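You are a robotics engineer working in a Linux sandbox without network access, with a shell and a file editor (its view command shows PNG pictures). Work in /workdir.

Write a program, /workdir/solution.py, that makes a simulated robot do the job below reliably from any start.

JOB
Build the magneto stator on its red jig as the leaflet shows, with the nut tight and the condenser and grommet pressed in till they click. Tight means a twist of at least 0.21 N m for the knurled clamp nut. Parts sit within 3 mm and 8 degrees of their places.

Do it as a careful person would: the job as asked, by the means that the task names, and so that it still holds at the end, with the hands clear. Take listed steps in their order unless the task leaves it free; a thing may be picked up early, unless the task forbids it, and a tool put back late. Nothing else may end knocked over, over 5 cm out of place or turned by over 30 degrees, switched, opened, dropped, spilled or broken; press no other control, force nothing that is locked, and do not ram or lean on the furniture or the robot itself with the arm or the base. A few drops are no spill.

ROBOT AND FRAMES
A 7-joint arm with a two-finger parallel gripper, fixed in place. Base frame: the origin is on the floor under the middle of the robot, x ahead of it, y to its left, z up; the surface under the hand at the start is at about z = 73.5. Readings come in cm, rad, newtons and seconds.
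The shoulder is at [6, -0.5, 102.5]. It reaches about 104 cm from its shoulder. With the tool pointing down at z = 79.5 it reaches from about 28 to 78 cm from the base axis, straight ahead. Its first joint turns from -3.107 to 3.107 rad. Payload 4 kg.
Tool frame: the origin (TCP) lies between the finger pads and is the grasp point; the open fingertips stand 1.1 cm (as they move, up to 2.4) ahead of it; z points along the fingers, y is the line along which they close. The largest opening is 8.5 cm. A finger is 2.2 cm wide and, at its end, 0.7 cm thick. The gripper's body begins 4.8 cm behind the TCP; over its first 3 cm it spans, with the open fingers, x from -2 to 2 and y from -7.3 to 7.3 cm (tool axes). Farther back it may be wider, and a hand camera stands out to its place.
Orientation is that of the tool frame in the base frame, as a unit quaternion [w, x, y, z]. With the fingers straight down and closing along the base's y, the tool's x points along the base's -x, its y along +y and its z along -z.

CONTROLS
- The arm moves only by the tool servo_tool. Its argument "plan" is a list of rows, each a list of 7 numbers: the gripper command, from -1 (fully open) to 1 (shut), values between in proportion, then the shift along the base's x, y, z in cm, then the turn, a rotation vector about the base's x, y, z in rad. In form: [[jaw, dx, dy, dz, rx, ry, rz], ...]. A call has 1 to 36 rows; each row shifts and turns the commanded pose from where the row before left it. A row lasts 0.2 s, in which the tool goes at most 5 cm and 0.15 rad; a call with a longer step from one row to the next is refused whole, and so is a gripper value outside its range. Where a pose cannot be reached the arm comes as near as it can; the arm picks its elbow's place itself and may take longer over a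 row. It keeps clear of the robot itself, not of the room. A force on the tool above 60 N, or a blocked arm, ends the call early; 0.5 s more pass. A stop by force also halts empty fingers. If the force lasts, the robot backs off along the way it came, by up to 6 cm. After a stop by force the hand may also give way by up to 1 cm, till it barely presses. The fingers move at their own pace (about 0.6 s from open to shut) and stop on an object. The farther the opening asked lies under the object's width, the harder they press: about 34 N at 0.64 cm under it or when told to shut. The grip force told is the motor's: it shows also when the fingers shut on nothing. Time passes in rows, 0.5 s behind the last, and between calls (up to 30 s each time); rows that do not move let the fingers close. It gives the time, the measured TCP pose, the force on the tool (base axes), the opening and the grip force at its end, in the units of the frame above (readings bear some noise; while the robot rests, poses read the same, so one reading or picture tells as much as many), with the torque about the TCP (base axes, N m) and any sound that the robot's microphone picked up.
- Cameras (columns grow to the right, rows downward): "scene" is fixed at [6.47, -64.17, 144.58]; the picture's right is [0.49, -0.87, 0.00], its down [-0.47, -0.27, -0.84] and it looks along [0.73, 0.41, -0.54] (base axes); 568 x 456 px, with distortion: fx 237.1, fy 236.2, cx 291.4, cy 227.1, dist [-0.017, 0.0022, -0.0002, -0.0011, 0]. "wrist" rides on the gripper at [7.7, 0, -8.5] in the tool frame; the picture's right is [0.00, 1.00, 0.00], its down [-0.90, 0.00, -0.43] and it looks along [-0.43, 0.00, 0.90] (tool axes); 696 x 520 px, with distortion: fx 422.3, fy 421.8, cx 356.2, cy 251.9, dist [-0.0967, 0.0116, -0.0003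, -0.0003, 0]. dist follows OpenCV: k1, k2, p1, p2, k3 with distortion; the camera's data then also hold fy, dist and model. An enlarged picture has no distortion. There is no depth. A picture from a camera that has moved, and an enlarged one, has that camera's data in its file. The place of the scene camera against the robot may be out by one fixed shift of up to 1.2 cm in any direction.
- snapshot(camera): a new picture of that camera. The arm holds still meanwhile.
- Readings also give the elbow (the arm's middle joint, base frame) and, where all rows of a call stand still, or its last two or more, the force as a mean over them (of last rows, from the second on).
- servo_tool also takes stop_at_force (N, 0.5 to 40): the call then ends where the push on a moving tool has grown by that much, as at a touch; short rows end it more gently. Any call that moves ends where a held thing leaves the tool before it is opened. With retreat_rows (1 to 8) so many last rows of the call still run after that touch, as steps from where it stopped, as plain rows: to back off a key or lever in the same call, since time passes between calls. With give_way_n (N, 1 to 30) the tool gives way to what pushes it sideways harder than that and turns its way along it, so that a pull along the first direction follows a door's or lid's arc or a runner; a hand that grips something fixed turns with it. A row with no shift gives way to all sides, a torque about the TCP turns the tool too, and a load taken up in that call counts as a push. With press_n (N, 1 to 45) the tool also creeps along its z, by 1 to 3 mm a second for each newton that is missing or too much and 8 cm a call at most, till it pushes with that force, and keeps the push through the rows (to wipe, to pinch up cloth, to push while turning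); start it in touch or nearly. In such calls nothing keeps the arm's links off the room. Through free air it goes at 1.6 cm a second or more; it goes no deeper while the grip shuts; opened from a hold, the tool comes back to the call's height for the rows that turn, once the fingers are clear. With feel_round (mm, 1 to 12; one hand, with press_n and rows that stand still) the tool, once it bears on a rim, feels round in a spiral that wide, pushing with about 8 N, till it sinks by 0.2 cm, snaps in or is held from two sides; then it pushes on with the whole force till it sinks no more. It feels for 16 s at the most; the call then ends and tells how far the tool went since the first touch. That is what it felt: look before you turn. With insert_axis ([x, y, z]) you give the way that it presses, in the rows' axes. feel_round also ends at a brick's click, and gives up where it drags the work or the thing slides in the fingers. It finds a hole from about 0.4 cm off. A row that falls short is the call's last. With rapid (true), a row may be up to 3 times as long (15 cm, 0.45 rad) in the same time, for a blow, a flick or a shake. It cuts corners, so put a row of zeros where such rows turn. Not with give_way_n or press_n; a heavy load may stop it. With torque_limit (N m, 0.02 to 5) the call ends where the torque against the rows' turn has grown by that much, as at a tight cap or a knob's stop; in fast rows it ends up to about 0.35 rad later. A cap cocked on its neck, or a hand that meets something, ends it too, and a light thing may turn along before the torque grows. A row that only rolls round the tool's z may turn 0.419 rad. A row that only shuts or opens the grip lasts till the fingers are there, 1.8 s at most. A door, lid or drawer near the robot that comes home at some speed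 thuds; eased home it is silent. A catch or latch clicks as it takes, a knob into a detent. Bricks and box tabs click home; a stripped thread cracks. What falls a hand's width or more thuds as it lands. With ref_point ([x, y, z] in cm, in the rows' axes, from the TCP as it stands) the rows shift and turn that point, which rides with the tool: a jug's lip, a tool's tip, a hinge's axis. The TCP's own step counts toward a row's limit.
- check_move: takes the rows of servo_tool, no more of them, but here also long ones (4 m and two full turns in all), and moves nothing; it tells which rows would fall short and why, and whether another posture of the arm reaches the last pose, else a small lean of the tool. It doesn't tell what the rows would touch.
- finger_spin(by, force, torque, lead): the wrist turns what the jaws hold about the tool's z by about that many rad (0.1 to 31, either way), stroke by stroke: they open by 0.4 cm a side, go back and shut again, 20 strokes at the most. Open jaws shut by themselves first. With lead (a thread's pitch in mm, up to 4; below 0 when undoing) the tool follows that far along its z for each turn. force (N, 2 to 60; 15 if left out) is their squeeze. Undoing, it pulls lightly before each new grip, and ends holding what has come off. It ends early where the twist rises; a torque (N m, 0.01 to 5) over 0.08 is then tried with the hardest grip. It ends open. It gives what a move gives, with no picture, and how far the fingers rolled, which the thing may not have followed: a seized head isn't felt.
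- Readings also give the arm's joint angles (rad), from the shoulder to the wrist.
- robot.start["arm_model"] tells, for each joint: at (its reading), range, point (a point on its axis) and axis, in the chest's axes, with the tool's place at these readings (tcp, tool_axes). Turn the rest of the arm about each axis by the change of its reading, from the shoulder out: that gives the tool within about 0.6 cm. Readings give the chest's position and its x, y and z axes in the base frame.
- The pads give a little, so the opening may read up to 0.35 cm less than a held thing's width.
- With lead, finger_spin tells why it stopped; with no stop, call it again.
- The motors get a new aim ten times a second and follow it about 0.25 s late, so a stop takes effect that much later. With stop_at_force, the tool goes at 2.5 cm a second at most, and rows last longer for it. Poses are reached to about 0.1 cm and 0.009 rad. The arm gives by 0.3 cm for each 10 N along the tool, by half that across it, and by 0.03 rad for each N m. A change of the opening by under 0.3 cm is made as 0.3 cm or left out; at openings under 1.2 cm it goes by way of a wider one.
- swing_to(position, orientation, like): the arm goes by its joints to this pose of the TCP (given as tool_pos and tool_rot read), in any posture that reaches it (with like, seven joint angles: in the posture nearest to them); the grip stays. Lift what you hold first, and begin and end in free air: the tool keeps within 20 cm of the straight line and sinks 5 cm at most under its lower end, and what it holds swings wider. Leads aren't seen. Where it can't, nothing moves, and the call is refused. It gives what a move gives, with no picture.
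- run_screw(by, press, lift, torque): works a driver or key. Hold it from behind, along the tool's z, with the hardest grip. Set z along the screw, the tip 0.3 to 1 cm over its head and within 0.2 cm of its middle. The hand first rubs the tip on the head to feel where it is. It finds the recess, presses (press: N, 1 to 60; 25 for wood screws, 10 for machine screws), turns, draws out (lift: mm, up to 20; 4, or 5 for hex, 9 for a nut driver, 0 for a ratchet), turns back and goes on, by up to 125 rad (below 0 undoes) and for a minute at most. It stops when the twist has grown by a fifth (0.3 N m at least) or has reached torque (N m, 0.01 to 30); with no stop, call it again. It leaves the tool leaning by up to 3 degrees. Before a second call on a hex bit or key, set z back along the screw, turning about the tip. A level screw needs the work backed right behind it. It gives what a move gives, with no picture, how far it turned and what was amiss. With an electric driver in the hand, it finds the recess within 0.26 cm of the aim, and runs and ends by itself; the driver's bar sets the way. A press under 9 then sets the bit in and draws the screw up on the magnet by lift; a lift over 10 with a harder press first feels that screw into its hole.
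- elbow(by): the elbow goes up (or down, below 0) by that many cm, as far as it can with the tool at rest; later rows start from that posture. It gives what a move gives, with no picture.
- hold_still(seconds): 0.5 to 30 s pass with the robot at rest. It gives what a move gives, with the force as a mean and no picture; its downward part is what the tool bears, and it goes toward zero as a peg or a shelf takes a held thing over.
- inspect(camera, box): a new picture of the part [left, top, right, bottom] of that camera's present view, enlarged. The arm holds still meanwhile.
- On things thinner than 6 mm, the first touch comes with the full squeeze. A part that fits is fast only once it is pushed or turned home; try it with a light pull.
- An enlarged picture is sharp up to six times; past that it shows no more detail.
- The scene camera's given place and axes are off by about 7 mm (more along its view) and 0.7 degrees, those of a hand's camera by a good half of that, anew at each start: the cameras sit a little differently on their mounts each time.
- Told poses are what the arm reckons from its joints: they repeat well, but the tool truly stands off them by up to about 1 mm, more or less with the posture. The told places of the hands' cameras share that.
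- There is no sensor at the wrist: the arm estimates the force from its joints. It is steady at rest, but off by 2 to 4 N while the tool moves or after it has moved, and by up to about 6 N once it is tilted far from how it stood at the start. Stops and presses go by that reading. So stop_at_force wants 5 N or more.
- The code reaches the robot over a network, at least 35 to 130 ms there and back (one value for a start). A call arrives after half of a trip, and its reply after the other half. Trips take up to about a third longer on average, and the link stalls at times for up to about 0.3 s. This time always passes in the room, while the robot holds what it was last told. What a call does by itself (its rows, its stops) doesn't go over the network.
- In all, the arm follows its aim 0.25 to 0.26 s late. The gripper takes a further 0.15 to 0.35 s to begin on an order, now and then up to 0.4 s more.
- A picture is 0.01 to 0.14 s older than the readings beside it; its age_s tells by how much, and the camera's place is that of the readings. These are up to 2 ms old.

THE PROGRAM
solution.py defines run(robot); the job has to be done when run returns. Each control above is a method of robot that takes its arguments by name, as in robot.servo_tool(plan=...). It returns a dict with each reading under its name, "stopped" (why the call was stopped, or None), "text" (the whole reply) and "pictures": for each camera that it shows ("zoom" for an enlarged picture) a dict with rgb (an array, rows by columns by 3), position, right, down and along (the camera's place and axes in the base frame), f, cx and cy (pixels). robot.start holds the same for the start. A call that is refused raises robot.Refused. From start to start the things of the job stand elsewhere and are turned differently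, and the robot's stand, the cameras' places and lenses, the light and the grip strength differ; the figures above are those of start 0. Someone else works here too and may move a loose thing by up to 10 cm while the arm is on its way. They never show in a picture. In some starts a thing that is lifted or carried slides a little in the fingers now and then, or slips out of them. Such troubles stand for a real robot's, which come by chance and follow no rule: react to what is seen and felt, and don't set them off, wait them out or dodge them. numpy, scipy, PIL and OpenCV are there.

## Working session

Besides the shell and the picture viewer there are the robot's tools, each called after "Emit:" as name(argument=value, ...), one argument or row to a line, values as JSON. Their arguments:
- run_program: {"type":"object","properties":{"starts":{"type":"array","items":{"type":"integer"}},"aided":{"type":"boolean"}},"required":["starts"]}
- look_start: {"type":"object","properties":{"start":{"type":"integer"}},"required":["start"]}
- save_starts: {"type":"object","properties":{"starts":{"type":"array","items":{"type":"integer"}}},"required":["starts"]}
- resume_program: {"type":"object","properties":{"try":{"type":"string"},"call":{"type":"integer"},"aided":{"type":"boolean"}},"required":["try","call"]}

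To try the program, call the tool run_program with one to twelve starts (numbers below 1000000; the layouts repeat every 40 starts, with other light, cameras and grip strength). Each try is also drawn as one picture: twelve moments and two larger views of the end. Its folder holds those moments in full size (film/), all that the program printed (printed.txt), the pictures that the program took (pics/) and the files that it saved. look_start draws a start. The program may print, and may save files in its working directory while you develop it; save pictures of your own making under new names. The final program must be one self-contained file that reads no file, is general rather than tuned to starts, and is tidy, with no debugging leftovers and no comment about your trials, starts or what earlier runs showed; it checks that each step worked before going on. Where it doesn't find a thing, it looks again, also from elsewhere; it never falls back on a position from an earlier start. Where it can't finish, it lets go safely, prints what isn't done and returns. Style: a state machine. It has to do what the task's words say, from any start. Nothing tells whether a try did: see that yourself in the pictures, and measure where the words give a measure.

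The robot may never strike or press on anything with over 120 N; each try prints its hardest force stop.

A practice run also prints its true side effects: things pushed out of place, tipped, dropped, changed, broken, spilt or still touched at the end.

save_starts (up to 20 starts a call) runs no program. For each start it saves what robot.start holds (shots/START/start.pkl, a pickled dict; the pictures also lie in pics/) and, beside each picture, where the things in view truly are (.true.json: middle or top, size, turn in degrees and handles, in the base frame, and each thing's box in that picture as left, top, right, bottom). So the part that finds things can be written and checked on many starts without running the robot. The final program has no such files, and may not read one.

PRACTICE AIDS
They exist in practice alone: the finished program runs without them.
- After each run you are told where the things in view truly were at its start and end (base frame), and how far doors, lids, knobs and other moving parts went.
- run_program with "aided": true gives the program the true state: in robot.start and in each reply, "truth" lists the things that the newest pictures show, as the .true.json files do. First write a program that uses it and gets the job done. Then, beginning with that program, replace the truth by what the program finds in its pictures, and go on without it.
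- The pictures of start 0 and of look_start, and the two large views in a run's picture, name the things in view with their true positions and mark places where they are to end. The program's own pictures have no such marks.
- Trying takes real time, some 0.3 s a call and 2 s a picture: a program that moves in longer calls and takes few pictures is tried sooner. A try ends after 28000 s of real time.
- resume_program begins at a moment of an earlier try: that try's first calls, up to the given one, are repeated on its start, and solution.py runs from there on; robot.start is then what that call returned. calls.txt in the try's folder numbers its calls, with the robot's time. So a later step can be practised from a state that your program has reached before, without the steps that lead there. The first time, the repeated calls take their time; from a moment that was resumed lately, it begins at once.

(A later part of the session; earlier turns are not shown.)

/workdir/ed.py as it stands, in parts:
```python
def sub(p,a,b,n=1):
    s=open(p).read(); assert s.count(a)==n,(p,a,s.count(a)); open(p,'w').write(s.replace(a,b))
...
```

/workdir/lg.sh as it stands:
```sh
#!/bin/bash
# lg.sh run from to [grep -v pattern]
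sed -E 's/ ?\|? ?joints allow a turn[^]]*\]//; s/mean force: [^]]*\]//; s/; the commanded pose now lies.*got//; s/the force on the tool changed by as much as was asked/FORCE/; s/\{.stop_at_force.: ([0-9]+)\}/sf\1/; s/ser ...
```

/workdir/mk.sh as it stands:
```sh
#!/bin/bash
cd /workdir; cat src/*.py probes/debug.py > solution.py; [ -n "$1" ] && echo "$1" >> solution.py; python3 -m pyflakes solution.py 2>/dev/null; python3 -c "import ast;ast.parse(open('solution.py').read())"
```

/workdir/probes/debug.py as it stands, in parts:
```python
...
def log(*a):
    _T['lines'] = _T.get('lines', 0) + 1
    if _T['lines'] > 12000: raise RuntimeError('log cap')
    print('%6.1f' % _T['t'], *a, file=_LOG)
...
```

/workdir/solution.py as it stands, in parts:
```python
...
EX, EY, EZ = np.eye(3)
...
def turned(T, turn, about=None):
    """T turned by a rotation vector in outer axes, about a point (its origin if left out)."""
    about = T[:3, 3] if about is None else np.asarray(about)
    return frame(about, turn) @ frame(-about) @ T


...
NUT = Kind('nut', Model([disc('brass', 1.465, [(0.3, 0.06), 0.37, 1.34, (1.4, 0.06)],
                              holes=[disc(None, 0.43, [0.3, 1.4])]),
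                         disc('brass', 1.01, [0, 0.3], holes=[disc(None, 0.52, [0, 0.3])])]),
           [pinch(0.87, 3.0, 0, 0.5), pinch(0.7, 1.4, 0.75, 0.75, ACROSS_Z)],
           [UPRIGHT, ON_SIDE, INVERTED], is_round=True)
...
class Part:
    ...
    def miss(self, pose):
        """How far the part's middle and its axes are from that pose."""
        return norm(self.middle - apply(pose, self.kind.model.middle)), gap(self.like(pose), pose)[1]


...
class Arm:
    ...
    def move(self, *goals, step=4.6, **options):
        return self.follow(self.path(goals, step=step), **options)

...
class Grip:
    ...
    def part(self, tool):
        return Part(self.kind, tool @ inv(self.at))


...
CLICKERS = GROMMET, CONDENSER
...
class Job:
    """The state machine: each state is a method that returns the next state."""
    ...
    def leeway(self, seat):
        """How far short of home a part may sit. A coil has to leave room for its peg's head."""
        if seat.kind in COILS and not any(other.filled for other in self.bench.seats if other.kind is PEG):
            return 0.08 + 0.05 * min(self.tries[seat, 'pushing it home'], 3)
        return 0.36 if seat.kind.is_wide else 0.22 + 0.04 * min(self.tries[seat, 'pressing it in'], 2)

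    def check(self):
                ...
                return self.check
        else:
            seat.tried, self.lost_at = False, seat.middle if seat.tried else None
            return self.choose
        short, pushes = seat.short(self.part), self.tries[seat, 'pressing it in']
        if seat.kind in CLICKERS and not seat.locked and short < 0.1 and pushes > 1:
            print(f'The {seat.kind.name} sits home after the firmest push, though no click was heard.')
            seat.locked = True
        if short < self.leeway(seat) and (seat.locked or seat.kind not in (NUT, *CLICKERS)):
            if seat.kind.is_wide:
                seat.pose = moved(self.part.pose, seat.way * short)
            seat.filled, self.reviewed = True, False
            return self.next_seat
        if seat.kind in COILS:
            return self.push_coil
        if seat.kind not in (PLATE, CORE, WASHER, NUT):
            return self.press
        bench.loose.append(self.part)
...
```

```bash
cd /workdir && ./lg.sh 035_start88 80 150 | grep -A12 'INSERT back' | cut -c1-220; sed -n 1,110p src/10_geo.py; cat probes/debug.py; cat ed.py
```

```text
 104.1 INSERT back plate p25 
 111.9 #58 36 sf7 [ 0.44 -0.14 4.84] F [ 3. -0. 0.] w 3.56 e124 q7 2.1
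 116.7 #59 23 sf7 [ 0.47 -0.14 3.27] F [1. 0. 1.] w 3.56 e124 q7 2.1 | stopped in row 21: FORCE
 117.9 #60 1 [ 0.39 -0.06 3.3 ] F [1. 0. 1.] w 4.16 e124 q7 2.1 
 119.2 #61 3 [ 0.35 -0.04 7.3 ] F [ 1. 1. -1.] w 4.21 e126 q7 2.1
 119.2 CHECK back plate p25 
 121.8 #62 5 [-7.13 0.9 11.12] F [1. 2. 0.] w 8.53 e133 q7 2.0
 125.0 #64 11 [-2.76 6.63 11.16] F [-0. 0. 1.] w 8.53 e131 q7 1.1
 125.0 fit8 refit sup 0.88 seen 72 shift [-0. -0.06 0. ] turn [-0. -0. -0.1]
 125.0 fit9 seated sup 0.93 seen 226 shift [0. 0.01 0.08] turn [0.2 0.3 2.9]
 125.0 NEXT_SEAT back plate p27 (real 336 cpu 35)
 125.0 CHOOSE core p27 
 125.0 LOCATE core p27 
# ---------------------------------------------------------------- frames (4 x 4, cm and rad)

EX, EY, EZ = np.eye(3)


def frame(pos=(0, 0, 0), turn=(0, 0, 0)):
    T = np.eye(4)
    T[:3, :3] = cv2.Rodrigues(np.array(turn, float))[0]
    T[:3, 3] = pos
    return T


def shift(x=0.0, y=0.0, z=0.0):
    return frame((x, y, z))


def rot_x(a):
    return frame(turn=(a, 0, 0))


def rot_y(a):
    return frame(turn=(0, a, 0))


def rot_z(a):
    return frame(turn=(0, 0, a))


SPINS = [rot_z(k * PI / 12) for k in range(24)]


def inv(T):
    return np.linalg.inv(T)


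def apply(T, pts):
    return np.asarray(pts, float) @ T[:3, :3].T + T[:3, 3]


def turn_of(T):
    return Rotation.from_matrix(T[:3, :3]).as_rotvec()


def moved(T, by):
    return frame(by) @ T


def turned(T, turn, about=None):
    """T turned by a rotation vector in outer axes, about a point (its origin if left out)."""
    about = T[:3, 3] if about is None else np.asarray(about)
    return frame(about, turn) @ frame(-about) @ T


def norm(v):
    return np.linalg.norm(v, axis=-1)


def unit(v):
    return v / np.maximum(norm(v), 1e-12)[..., None]


def cross(a, b):
    return np.array([a[1] * b[2] - a[2] * b[1], a[2] * b[0] - a[0] * b[2], a[0] * b[1] - a[1] * b[0]])


def wrap(a):
    return (a + PI) % (2 * PI) - PI


def turn_between(a, b):
    """The shortest rotation vector that takes direction a to direction b."""
    axis = np.cross(a, b)
    if norm(axis) < 1e-9:
        axis = np.cross(a, EX if abs(a[0]) < 0.9 else EY)
    return unit(axis) * np.arctan2(norm(np.cross(a, b)), np.dot(a, b))


def stepped(pose, step):
    return pose @ frame(step[:3], step[3:])


def step_between(a, b):
    change = inv(a) @ b
    return np.r_[change[:3, 3], turn_of(change)]


def gap(A, B):
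    """Distance and angle between two frames."""
    return norm(A[:3, 3] - B[:3, 3]), norm(turn_of(inv(A) @ B))


# ---------------------------------------------------------------- solid models

def circle(r, n=None):
    """An outline: the directions of its sides' normals and their distances from the middle."""
    n = n or (64 if r > 3 else 32 if r > 0.5 else 20)
    return np.arange(n) * 2 * PI / n, np.full(n, r * (1 - (PI / n) ** 2 / 6))


def hexagon(flats):
    return (np.arange(6) + 0.5) * PI / 3, np.full(6, flats / 2)


def rect(a, b, r=0.0):
    ang = np.arange(20 if r else 4) * 2 * PI / (20 if r else 4)
    return ang, np.abs(np.cos(ang)) * (a / 2 - r) + np.abs(np.sin(ang)) * (b / 2 - r) + r


class Loft:
    """A convex solid: an outline swept along z through rings (z, inset), less convex holes."""


# ======== development harness (not part of the final program)
import os, time, re, pickle, traceback
np.set_printoptions(suppress=True, precision=2, linewidth=200)
_START = int(re.findall(r'start(\d+)', os.getcwd())[-1]) if re.findall(r'start(\d+)', os.getcwd()) else -1
_LOG = open('log.txt', 'w', buffering=1)
_T = dict(t=0.0, n=0, pic=0, calls=0, t0=time.time(), job=None)
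def log(*a):
    _T['lines'] = _T.get('lines', 0) + 1
    if _T['lines'] > 12000: raise RuntimeError('log cap')
    print('%6.1f' % _T['t'], *a, file=_LOG)
def _jig(p):
    j = _T['job']
    return apply(inv(j.bench.board), p) if j and j.bench else np.asarray(p)
_KEYS = set()
class _Robot:
    def __init__(s, r): s.r, s.start, s.Refused = r, r.start, r.Refused
    def __getattr__(s, name):
        def call(**k):
            _T['calls'] += 1
            r = getattr(s.r, name)(**k)
            if name in ('inspect', 'snapshot'): return r
            _T['t'] = r.get('time_s', _T['t'])
            o = {a: (np.round(b, 2) if a == 'insert_axis' else b) for a, b in k.items() if a != 'plan'}
            tx = r['text']
            extra = ' | '.join(l for l in tx.split('\n') if l.strip() and not re.match(r'(time_s|tool_pos|tool_rot|contact_force|moment|grip_width|finger_force|joint angles|elbow|chest)', l))
            if 'tool_pos' in r:
                log('    #%d %s %d' % (_T['calls'], name[:6], len(k.get('plan', []))), o or '', _jig(r['tool_pos']), 'F', np.round(r['contact_force'], 0), 'w', r['grip_width'], 'e%.0f' % r['elbow'][2], 'q7 %.1f' % r['joint angles'][6], extra[:420])
            return r
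        return call
_fit0 = Fit.__init__
def _fit(self, views, model, pose, reach, others=(), held=None):
    import sys
    who = sys._getframe(1).f_code.co_name
    _fit0(self, views, model, pose, reach, others, held)
    if who in ('fit_from', 'polish', 'calibrate', '<listcomp>', 'find_leaflet', 'lay_flat', '<genexpr>'): return
    _T['n'] += 1
    a, b = apply(pose, model.middle), apply(self.pose, model.middle)
    R = views[0].tool[:3, :3] if who == 'refit_grip' else np.eye(3)
    log('   fit%d %s sup %.2f seen %.0f' % (_T['n'], who, self.support, self.seen), 'shift', (b - a) @ R, 'turn', np.degrees(turn_of(self.pose @ inv(pose)) @ R).round(1))
    ims = []
    for v, e, sc in zip(views, self.edges, self.scores):
        im = (255 * (v.rgb[..., ::-1] / 255.) ** 0.8).astype(np.uint8).copy()
        for (u, w), s in zip(e.uv, sc): cv2.circle(im, (int(u * 8), int(w * 8)), 9, (0, 255, 0) if s > .15 else (0, 0, 255), -1, cv2.LINE_AA, 3)
        cv2.putText(im, '%d %s' % (_T['n'], who), (5, 25), 0, 0.9, (0, 255, 255), 2); ims.append(cv2.resize(im, (696, 520)))
    os.makedirs('fit', exist_ok=True); cv2.imwrite('fit/%03d.jpg' % _T['n'], np.hstack(ims[:2]))
Fit.__init__ = _fit
def _desc(p): return '%s %s t%.0f s%.0f/%.2f' % (p.kind.name, _jig(p.middle).round(1), np.degrees(np.arccos(np.clip(p.pose[2, 2], -1, 1))), getattr(p, 'score', 0), getattr(p, 'support', 0))
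_study0 = Bench.study
def _study(self, views, point, radius, *a, **k):
    r = _study0(self, views, point, radius, *a, **k)
    if r or len(views) > 1: log('   study', '; '.join(_desc(p) for p in r))
    return r
Bench.study = _study
_stu1 = Bench.study_stator
def _stu(self, views):
    r = _stu1(self, views); log('   study stator', '; '.join(_desc(p) for p in r)); return r
Bench.study_stator = _stu
_pick0 = Planner.pick
def _pick(self, part, seat, *a, **k):
    r = _pick0(self, part, seat, *a, **k)
    if r and 'least' not in k:
        g = r[0]; pin = [q for q in part.kind.pinches if q[1] == g.width][0]; o = apply(inv(g.at), pin[0][:3, 3]); T = part.pose @ g.at
        log('   plan w%.2f tilt%.0f cam%s u%.2f d%.2f play%.2f' % (g.width, np.degrees(tilt_of(T)), 'hi' if T[2, 0] > 0 else 'lo', o[0], tip(g.width) - o[2], r[1]))
    return r
Planner.pick = _pick
_cl0 = Planner.clutch
def _cl(self, part, *a):
    r = _cl0(self, part, *a); log('   clutch', r and ('w%.2f tilt%.0f' % (r[0].width, np.degrees(tilt_of(part.pose @ r[0].at))), r[0].at[:3, 1])); return r
Planner.clutch = _cl
def _wrap(name):
    f = getattr(Job, name)
    def g(self):
        log(name.upper(), self.seat.kind.name if self.seat else '', self.trouble if name in ('recover', 'give_up') else '', 'p%d' % _T['pic'], '(real %.0f cpu %.0f)' % (time.time() - _T['t0'], time.process_time()) if name == 'next_seat' else '')
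        _dump()
        if _T['t'] > _CAP: raise RuntimeError('time cap')
        try:
            return f(self)
        except (ValueError, IndexError, cv2.error):
            log('Error', traceback.format_exc()); raise
    g.__name__ = name
    setattr(Job, name, g)
for _n, _f in list(vars(Job).items()):
    if callable(_f) and _f.__code__.co_argcount == 1 and _n not in ('run', 'held', 'check_hold', 'holds', 'withdraw', 'enter', 'click_home', 'jig_has_shifted'): _wrap(_n)
_snap0 = Eyes.snap
def _snap(self, *a, **k):
    v = _snap0(self, *a, **k); _T['pic'] += 1
    j = _T['job']; _VIEWS.append((_T['pic'], _T['t'], v.pose, v.tool, v.width))
    return v
_VIEWS = []
Eyes.snap = _snap
def _dump():
    j = _T['job']
    if j.bench:
        B = j.bench
        _STATES.append(dict(t=_T['t'], pic=_T['pic'], jig=B.jig.pose, board=B.board, leaflet=B.leaflet, colour=B.colour, mount=j.eyes.mount, loose=[(p.kind.name, p.pose) for p in B.loose], lumps=[(p.kind.name, p.pose) for p in B.lumps],
            seats=[(s.kind.name, s.at, s.filled) for s in B.seats], seat=B.seats.index(j.seat) if j.seat in B.seats else None, part=j.part and (j.part.kind.name, j.part.pose), grip=j.grip and (j.grip.kind.name, j.grip.at, j.grip.width), tool=j.arm.pose, roll=j.arm.roll))
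        pickle.dump(dict(states=_STATES, views=_VIEWS), open('state.pkl', 'wb'))
_STATES = []
_SKIP = {}
_ns = Job.next_seat
def _next(self):
    if not hasattr(self, 'cut'):
        self.cut = True; log('   loose', Counter(p.kind.name for p in self.bench.loose), 'lumps', [_desc(p) for p in self.bench.lumps])
        self.bench.seats = [s for k, s in enumerate(self.bench.seats) if k not in _SKIP.get(_START, ())]
    return _ns(self)
Job.next_seat = _next
def run(robot):
    job = _T['job'] = Job(_Robot(robot))
    try:
        job.run()
    except Exception as e:
        log(traceback.format_exc()); print(repr(e)[:150])
    print('filled', sum(s.filled for s in job.bench.seats) if job.bench else 0, 'sim %.0f real %.0f cpu %.0f' % (_T['t'], time.time() - _T['t0'], time.process_time()))
_DROPS = 0
_fol0 = Arm.follow
def _fol(self, poses, **o):
    import sys
    j = _T['job']
    if _DROPS and j and j.grip and j.target is j.seat and sys._getframe(2).f_code.co_name == 'carry':
        rng = _T.setdefault('rng', np.random.default_rng(_START))
        if 'drops' not in _T:
            S = j.bench.seats
            _T['drops'] = [S[k] for k in rng.choice(np.arange(2, len(S)), _DROPS, replace=False)]
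        near = [k for k, T in enumerate(poses) if norm(_jig(j.grip.part(T).middle)[:2]) < 8]
        if j.seat in _T['drops'] and near:
            _T['drops'].remove(j.seat)
            _fol0(self, poses[:rng.choice(near) + 1])
            log('DROP', j.seat.kind.name, _jig(j.held().middle), 'p%d' % _T['pic'])
            self.grip(j.grip.width + 1.2); self.grip(0)
            raise Setback('test drop')
    return _fol0(self, poses, **o)
Arm.follow = _fol
_att0 = Job.attempt
def _att(self, what, most):
    return _att0(self, what, min(most, 3) if _DROPS and what == 'searching everywhere' else most)
Job.attempt = _att
_gu0 = Job.give_up
def _gu(self):
    _gu0(self)
    if _DROPS and self.seat and self.seat.kind not in (PLATE, CORE) and _T['t'] < _CAP:
        self.bench.seats.remove(self.seat); self.grip = None
        return self.next_seat
Job.give_up = _gu
_CAP = 2500
_SHIFTS = 0
def _shifty(name):
    f = getattr(Job, name)
    def g(self):
        if _SHIFTS:
            rng = _T.setdefault('rng2', np.random.default_rng(_START + 1))
            if 'shifts' not in _T:
                S = self.bench.seats
                _T['shifts'] = [(S[k], rng.choice(['carry', 'check'])) for k in rng.choice(len(S), _SHIFTS, replace=False)]
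            if (self.seat, name) in _T['shifts']:
                _T['shifts'].remove((self.seat, name))
                a, r, t = rng.uniform(0, 2 * PI), rng.choice([0.1, 1.2, 2.5, 5, 8]), rng.uniform(-0.35, 0.35) * rng.integers(2)
                _T['true'] = self.bench.jig.pose
                self.bench.jig.pose = self.bench.jig.pose @ shift(r * np.cos(a), r * np.sin(a)) @ rot_z(t)
                log('SHIFT', self.seat.kind.name, name, r, round(t, 2))
        return f(self)
    g.__name__ = name
    setattr(Job, name, g)
_shifty('carry'); _shifty('check')
_fs0 = Bench.find_shifted_jig
def _fs(self, views, others):
    t = time.process_time(); r = _fs0(self, views, others)
    log('   SHIFTED?', r, 'p%d' % _T['pic'], 'cpu %.1f' % (time.process_time() - t), np.round(step_between(_T['true'], self.jig.pose), 2) if 'true' in _T else '')
    return r
Bench.find_shifted_jig = _fs
def sub(p,a,b,n=1):
    s=open(p).read(); assert s.count(a)==n,(p,a,s.count(a)); open(p,'w').write(s.replace(a,b))
G,T,A,S,F,P,J=['/workdir/src/'+x for x in ('10_geo.py','20_things.py','30_arm.py','40_see.py','50_find.py','60_plan.py','70_job.py')]
D='/workdir/probes/debug.py'
```

```bash
cd /workdir && cp -r src src_040 && python3 - <<'E'
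from ed import *
sub(J,"""        if short < self.leeway(seat) and (seat.locked or seat.kind not in (NUT, *CLICKERS)):
""","""        askew = seat.kind.is_wide and self.part.miss(seat.pose)[1] > 0.015 + 0.015 * self.tries[seat, 'fitting it']
        if short < self.leeway(seat) and not askew and (seat.locked or seat.kind not in (NUT, *CLICKERS)):
""")
E
cat > probes/askew.py <<'E'
_enter0 = Job.enter
def _enter(self):
    r = _enter0(self)
    if r and self.seat.kind.is_wide and self.tries[self.seat, 'fitting it'] == 1:
        log('TWIST', self.seat.kind.name)
        self.arm.move(turned(self.arm.aim, (0.045 if _START % 2 else -0.045) * EZ, self.seat.middle))
    return r
Job.enter = _enter
_ns2 = Job.next_seat
def _next2(self):
    if self.bench.seats[1].filled: return self.finish
    return _ns2(self)
Job.next_seat = _next2
E
./mk.sh; cat probes/askew.py >> solution.py; awk 'length>120' src/*.py
```

```text
(no output)
```

Emit:
run_program(
  starts=[88,124,121,125],
)

```text
start 88: the program ran to its end; ended at 253 s after 134 calls; force stops 0; side effects: none; picture: runs/041_start88/film.png
truly, at the start (base frame, cm): stator back plate middle [70.0, 30.5, 75.1], turned -90.0 degrees; six pole core middle [46.1, 20.6, 74.5], turned -19.0 degrees; thick clamp washer middle [56.5, 34.5, 75.5], turned -90.0 degrees; green charge coil middle [71.2, -0.1, 75.6], turned -154.0 degrees; white locking peg middle [47.9, -9.4, 74.6], turned 53.0 degrees; copper lighting coil middle [61.4, -2.5, 75.6], turned -78.0 degrees; white locking peg middle [70.7, -11.0, 75.6], turned -18.0 degrees; copper lighting coil middle [60.2, -19.6, 75.6], turned 5.0 degrees; white locking peg middle [60.3, -6.0, 75.6], turned -82.0 degrees; blue battery coil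 middle [53.4, -18.3, 75.6], turned 141.0 degrees; white locking peg middle [77.3, -9.9, 75.6], turned -166.0 degrees; copper lighting coil middle [63.2, -15.1, 75.6], turned 87.0 degrees; white locking peg middle [73.0, -25.4, 74.6], turned -116.0 degrees; copper lighting coil middle [66.1, -23.9, 75.6], turned 74.0 degrees; white locking peg middle [79.3, -23.0, 74.6], turned -116.0 degrees; black pulse pickup middle [76.5, 11.1, 75.3], turned 16.0 degrees
truly, at the end (base frame, cm): stator back plate middle [63.0, 7.0, 78.3], turned -90.0 degrees; six pole core middle [63.0, 7.0, 79.9], turned -30.0 degrees; thick clamp washer middle [56.5, 34.5, 75.5], turned -90.0 degrees; green charge coil middle [71.2, -0.1, 75.6], turned -154.0 degrees; copper lighting coil middle [61.4, -2.5, 75.6], turned -78.0 degrees; white locking peg middle [70.7, -11.0, 75.6], turned -18.0 degrees; copper lighting coil middle [60.2, -19.6, 75.6], turned 5.0 degrees; white locking peg middle [60.3, -6.0, 75.6], turned -82.0 degrees; blue battery coil middle [53.4, -18.3, 75.6], turned 141.0 degrees; white locking peg middle [77.3, -9.9, 75.6], turned -166.0 degrees; copper lighting coil middle [63.2, -15.1, 75.6], turned 87.0 degrees; copper lighting coil middle [66.1, -23.9, 75.6], turned 74.0 degrees; black pulse pickup middle [76.5, 11.1, 75.3], turned 16.0 degrees; yellow terminal block middle [74.2, -6.1, 75.4], turned -143.0 degrees; knurled clamp nut middle [50.4, 8.0, 74.6], turned -16.0 degrees; silver condenser middle [77.2, 3.3, 75.3], turned -147.0 degrees
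The stator is built.
filled 2 sim 253 real 399 cpu 52

start 124: the program ran to its end; ended at 258 s after 135 calls; force stops 0; side effects: none; picture: runs/041_start124/film.png
truly, at the start (base frame, cm): stator back plate middle [65.0, 35.5, 75.1], turned -90.0 degrees; six pole core middle [45.3, 28.0, 75.3], turned 58.0 degrees; thick clamp washer middle [51.5, 39.5, 75.5], turned -90.0 degrees; green charge coil middle [56.7, -2.7, 75.6], turned -81.0 degrees; white locking peg middle [67.4, 10.9, 75.6], turned 88.0 degrees; copper lighting coil middle [41.3, 3.4, 74.6], turned 170.0 degrees; white locking peg middle [48.2, 10.7, 75.6], turned 48.0 degrees; copper lighting coil middle [65.3, -22.5, 74.6], turned -153.0 degrees; white locking peg middle [46.7, 16.6, 75.6], turned 128.0 degrees; blue battery coil middle [47.1, -8.8, 75.6], turned 71.0 degrees; white locking peg middle [70.2, 13.1, 75.6], turned 99.0 degrees; copper lighting coil middle [57.0, -7.5, 75.6], turned -90.0 degrees; copper lighting coil middle [51.0, -9.9, 75.6], turned -13.0 degrees; black pulse pickup middle [73.0, -7.4, 75.3], turned 159.0 degrees; yellow terminal block middle [70.4, 22.1, 75.4], turned 147.0 degrees; knurled clamp nut middle [42.5, 8.0, 74.2], turned -91.0 degrees
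truly, at the end (base frame, cm): stator back plate middle [58.0, 12.0, 78.3], turned -90.0 degrees; six pole core middle [58.0, 12.0, 79.9], turned 30.0 degrees; thick clamp washer middle [51.5, 39.5, 75.5], turned -90.0 degrees; green charge coil middle [56.7, -2.7, 75.6], turned -81.0 degrees; white locking peg middle [67.4, 10.9, 75.6], turned 88.0 degrees; copper lighting coil middle [41.3, 3.4, 74.6], turned 170.0 degrees; white locking peg middle [48.2, 10.7, 75.6], turned 48.0 degrees; copper lighting coil middle [65.3, -22.5, 74.6], turned -153.0 degrees; white locking peg middle [46.7, 16.6, 75.6], turned 128.0 degrees; blue battery coil middle [47.1, -8.8, 75.6], turned 71.0 degrees; white locking peg middle [70.2, 13.1, 75.6], turned 99.0 degrees; copper lighting coil middle [57.0, -7.5, 75.6], turned -90.0 degrees; copper lighting coil middle [51.0, -9.9, 75.6], turned -13.0 degrees; white locking peg middle [61.5, -22.1, 74.6], turned 22.0 degrees; black pulse pickup middle [73.0, -7.4, 75.3], turned 159.0 degrees; yellow terminal block middle [70.4, 22.1, 75.4], turned 147.0 degrees
The stator is built.
filled 2 sim 258 real 380 cpu 56

start 121: the program ran to its end; ended at 246 s after 134 calls; force stops 0; side effects: none; picture: runs/041_start121/film.png
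truly, at the start (base frame, cm): stator back plate middle [65.0, 30.5, 75.1], turned -90.0 degrees; six pole core middle [45.4, 24.2, 75.3], turned 29.0 degrees; thick clamp washer middle [51.5, 34.5, 75.5], turned -90.0 degrees; green charge coil middle [44.2, -11.2, 74.3], turned -97.0 degrees; white locking peg middle [59.5, -1.4, 75.6], turned 16.0 degrees; copper lighting coil middle [41.3, -6.8, 74.6], turned -36.0 degrees; copper lighting coil middle [47.7, -23.8, 75.6], turned 65.0 degrees; blue battery coil middle [54.1, -18.7, 75.6], turned 167.0 degrees; white locking peg middle [73.8, -16.2, 74.6], turned -109.0 degrees; copper lighting coil middle [57.0, -12.5, 75.6], turned -90.0 degrees; white locking peg middle [50.7, -16.6, 75.6], turned 69.0 degrees; copper lighting coil middle [72.1, -26.6, 74.6], turned 49.0 degrees; white locking peg middle [60.7, -23.5, 75.6], turned -5.0 degrees; black pulse pickup middle [72.7, 16.7, 75.3], turned 50.0 degrees; yellow terminal block middle [58.7, -15.9, 75.4], turned 129.0 degrees; knurled clamp nut middle [47.7, 10.2, 75.2], turned -106.0 degrees
truly, at the end (base frame, cm): stator back plate middle [58.0, 7.0, 78.3], turned -90.0 degrees; six pole core middle [58.0, 7.0, 79.9], turned -30.0 degrees; thick clamp washer middle [51.5, 34.5, 75.5], turned -90.0 degrees; green charge coil middle [44.2, -11.2, 74.3], turned -97.0 degrees; white locking peg middle [59.5, -1.4, 75.6], turned 16.0 degrees; copper lighting coil middle [41.3, -6.8, 74.6], turned -36.0 degrees; white locking peg middle [43.4, 11.5, 74.6], turned -128.0 degrees; copper lighting coil middle [47.7, -23.8, 75.6], turned 65.0 degrees; white locking peg middle [55.0, 14.7, 75.6], turned -67.0 degrees; blue battery coil middle [54.1, -18.7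, 75.6], turned 167.0 degrees; white locking peg middle [73.8, -16.2, 74.6], turned -109.0 degrees; copper lighting coil middle [57.0, -12.5, 75.6], turned -90.0 degrees; white locking peg middle [50.7, -16.6, 75.6], turned 69.0 degrees; copper lighting coil middle [72.1, -26.6, 74.6], turned 49.0 degrees; black pulse pickup middle [72.7, 16.7, 75.3], turned 50.0 degrees; knurled clamp nut middle [47.7, 10.2, 75.2], turned -106.0 degrees
The stator is built.
filled 2 sim 246 real 394 cpu 52

start 125: the program ran to its end; ended at 244 s after 134 calls; force stops 0; side effects: none; picture: runs/041_start125/film.png
truly, at the start (base frame, cm): stator back plate middle [65.0, 20.5, 75.1], turned -90.0 degrees; six pole core middle [44.9, 10.9, 75.3], turned -103.0 degrees; thick clamp washer middle [51.5, 24.5, 75.5], turned -90.0 degrees; green charge coil middle [43.3, -13.4, 74.3], turned -173.0 degrees; white locking peg middle [59.5, 8.9, 75.6], turned -105.0 degrees; copper lighting coil middle [58.8, -21.5, 75.6], turned 65.0 degrees; white locking peg middle [42.8, -8.8, 74.6], turned 88.0 degrees; copper lighting coil middle [58.7, -28.0, 75.6], turned 136.0 degrees; white locking peg middle [67.3, -18.7, 75.6], turned -170.0 degrees; blue battery coil middle [58.6, -37.4, 74.6], turned 78.0 degrees; white locking peg middle [63.0, -24.8, 76.0], turned -90.0 degrees; copper lighting coil middle [73.4, 1.5, 75.6], turned 139.0 degrees; white locking peg middle [73.2, -33.7, 75.6], turned -165.0 degrees; copper lighting coil middle [43.2, -24.4, 74.3], turned 27.0 degrees; white locking peg middle [59.9, -33.5, 75.6], turned 156.0 degrees; black pulse pickup middle [68.6, -5.7, 75.3], turned 12.0 degrees
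truly, at the end (base frame, cm): stator back plate middle [58.0, -3.0, 78.3], turned -90.0 degrees; six pole core middle [58.0, -3.0, 79.9], turned -150.0 degrees; thick clamp washer middle [51.5, 24.5, 75.5], turned -90.0 degrees; green charge coil middle [43.3, -13.4, 74.3], turned -173.0 degrees; white locking peg middle [59.5, 8.9, 75.6], turned -105.0 degrees; copper lighting coil middle [58.8, -21.5, 75.6], turned 65.0 degrees; white locking peg middle [42.8, -8.8, 74.6], turned 88.0 degrees; copper lighting coil middle [58.7, -28.0, 75.6], turned 136.0 degrees; white locking peg middle [67.3, -18.7, 75.6], turned -170.0 degrees; blue battery coil middle [58.6, -37.4, 74.6], turned 78.0 degrees; copper lighting coil middle [73.4, 1.5, 75.6], turned 139.0 degrees; copper lighting coil middle [43.2, -24.4, 74.3], turned 27.0 degrees; black pulse pickup middle [68.6, -5.7, 75.3], turned 12.0 degrees; yellow terminal block middle [71.1, -10.5, 75.4], turned 81.0 degrees; knurled clamp nut middle [66.6, -14.6, 75.2], turned 100.0 degrees; red stator jig middle [58.0, -3.0, 78.6], turned -90.0 degrees
The stator is built.
filled 2 sim 244 real 381 cpu 50
```

```bash
cd /workdir && for s in 88 124 121 125; do ./lg.sh 041_start$s | grep -E 'TWIST|seated|RECOV|FORCE|sank' | cut -c1-150; echo; done
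```

```text
 106.7 #59 23 sf7 [0.35 0.28 3.07] F [1. 2. 1.] w 3.56 e131 q7 -2.5 | stopped in row 23: FORCE
 106.7 TWIST back plate
 114.9 fit10 seated sup 0.92 seen 234 shift [-0.01 -0. 0.12] turn [-0.3 0.2 -2.2]
 148.4 #81 23 sf7 [ 0.01 -0.01 3.07] F [-0. -0. 1.] w 3.56 e128 q7 -1.2 | stopped in row 23: FORCE
 156.9 fit19 seated sup 0.93 seen 228 shift [ 0.02 -0.08 0.13] turn [-0.4 -0.2 -0.2]
 198.2 #105 11 sf7 [-0.01 -0.02 4.91] F [-2. -0. -3.] w 3.17 e127 q7 -0.5 | stopped in row 11: FORCE
 198.2 TWIST core
 206.2 fit29 seated sup 0.86 seen 233 shift [ 0.01 -0.09 0.15] turn [ 0.2 -0.5 -2.5]
 242.9 #127 11 sf7 [0.01 0.01 5.11] F [ 0. -0. -1.] w 3.17 e126 q7 0.4 | stopped in row 10: FORCE
 251.6 fit40 seated sup 0.85 seen 231 shift [-0. -0.07 0.11] turn [ 0.2 -0.4 -0. ]

 113.1 #60 23 sf7 [ 0.04 -0.07 2.96] F [-2. -1. 1.] w 3.56 e130 q7 -0.6 | stopped in row 22: FORCE
 113.1 TWIST back plate
 120.9 fit9 seated sup 0.93 seen 216 shift [ 0.01 -0.02 0.1 ] turn [-0.4 -0.1 -2.8]
 154.0 #82 23 sf7 [ 0.06 -0.05 3.06] F [-2. -1. 3.] w 3.6 e130 q7 -0.6 | stopped in row 23: FORCE
 161.6 fit18 seated sup 0.93 seen 224 shift [ 0.01 -0.02 0.07] turn [-0.1 -0.4 -0.1]
 204.6 #106 11 sf7 [ 0.11 -0.03 4.91] F [-1. -1. 0.] w 3.16 e130 q7 -0.1 | stopped in row 11: FORCE
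 204.6 TWIST core
 212.3 fit27 seated sup 0.91 seen 236 shift [ 0.04 -0.01 0.11] turn [ 0. -0.6 -2.4]
 249.5 #128 11 sf7 [-0.02 0.02 5.03] F [-0. 1. -1.] w 3.16 e132 q7 0.1 | stopped in row 11: FORCE
 256.3 fit38 seated sup 0.86 seen 224 shift [0.03 0. 0.07] turn [ 0.2 -0.5 -0. ]

 100.3 #59 23 sf7 [0.1 0.06 2.96] F [ 0. 2. -0.] w 3.55 e133 q7 -2.4 | stopped in row 22: FORCE
 100.3 TWIST back plate
 108.7 fit10 seated sup 0.92 seen 232 shift [0.01 0.02 0.13] turn [-0.2 0.1 2.5]
 142.8 #81 23 sf7 [-0.01 -0.04 3.03] F [-0. 2. -1.] w 3.55 e132 q7 -1.1 | stopped in row 23: FORCE
 150.2 fit19 seated sup 0.93 seen 229 shift [ 0.02 -0.05 0.09] turn [-0. -0.2 -0. ]
 195.4 #105 11 sf7 [ 0.07 -0.01 4.98] F [ 1. 1. -2.] w 3.2 e132 q7 -1.0 | stopped in row 11: FORCE
 195.4 TWIST core
 203.4 fit28 seated sup 0.91 seen 237 shift [ 0.01 -0.05 0.1 ] turn [-0.1 -0.3 2.7]
 238.0 #127 11 sf7 [-0.09 0.05 4.97] F [-1. 0. -3.] w 3.16 e132 q7 -0.2 | stopped in row 11: FORCE
 244.8 fit38 seated sup 0.85 seen 234 shift [ 0.04 -0.06 0.13] turn [ 0.2 -0.4 -0.2]

 99.9 #59 23 sf7 [0.03 0.04 2.97] F [-1. 0. 1.] w 3.56 e132 q7 -1.0 | stopped in row 23: FORCE
 99.9 TWIST back plate
 108.4 fit9 seated sup 0.94 seen 235 shift [ 0.01 -0. 0.1 ] turn [-0.2 -0. 2.4]
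 142.6 #81 23 sf7 [-0. 0.07 2.98] F [0. 0. 0.] w 3.56 e132 q7 -1.0 | stopped in row 23: FORCE
 150.3 fit19 seated sup 0.94 seen 226 shift [0.02 0.01 0.1 ] turn [-0.1 -0.3 0.1]
 190.8 #105 11 sf7 [-0. -0. 4.88] F [-1. 1. -2.] w 3.17 e133 q7 -1.2 | stopped in row 11: FORCE
 190.8 TWIST core
 199.3 fit29 seated sup 0.92 seen 236 shift [ 0.01 -0.02 0.11] turn [-0.2 -0.2 2.8]
 235.6 #127 11 sf7 [-0. -0. 5.05] F [-0. 0. -2.] w 3.2 e133 q7 -0.8 | stopped in row 11: FORCE
 242.7 fit40 seated sup 0.92 seen 233 shift [ 0.01 -0.04 0.12] turn [-0.4 -0.2 -0.1]
```

```bash
cd /workdir && cat src/*.py > solution.py && cp -r src src_042 && python3 -m pyflakes solution.py; awk 'length>120' solution.py; grep -nE 'open\(|pickle|_START|log\(.*"|truth|TODO' solution.py; grep -n 'print(' solution.py; wc -l solution.py
```

```text
2340:            print(f'The {seat.kind.name} sits home after the firmest push, though no click was heard.')
2373:        print(f'Setback at the {self.seat.kind.name if self.seat else "bench"}: {self.trouble}.')
2396:        print(f'Stopped: {self.trouble}. Not done: {", ".join(left) or "the last check"}.')
2400:        print('The stator is built.')
2404 solution.py
python3.13: No module named pyflakes
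```

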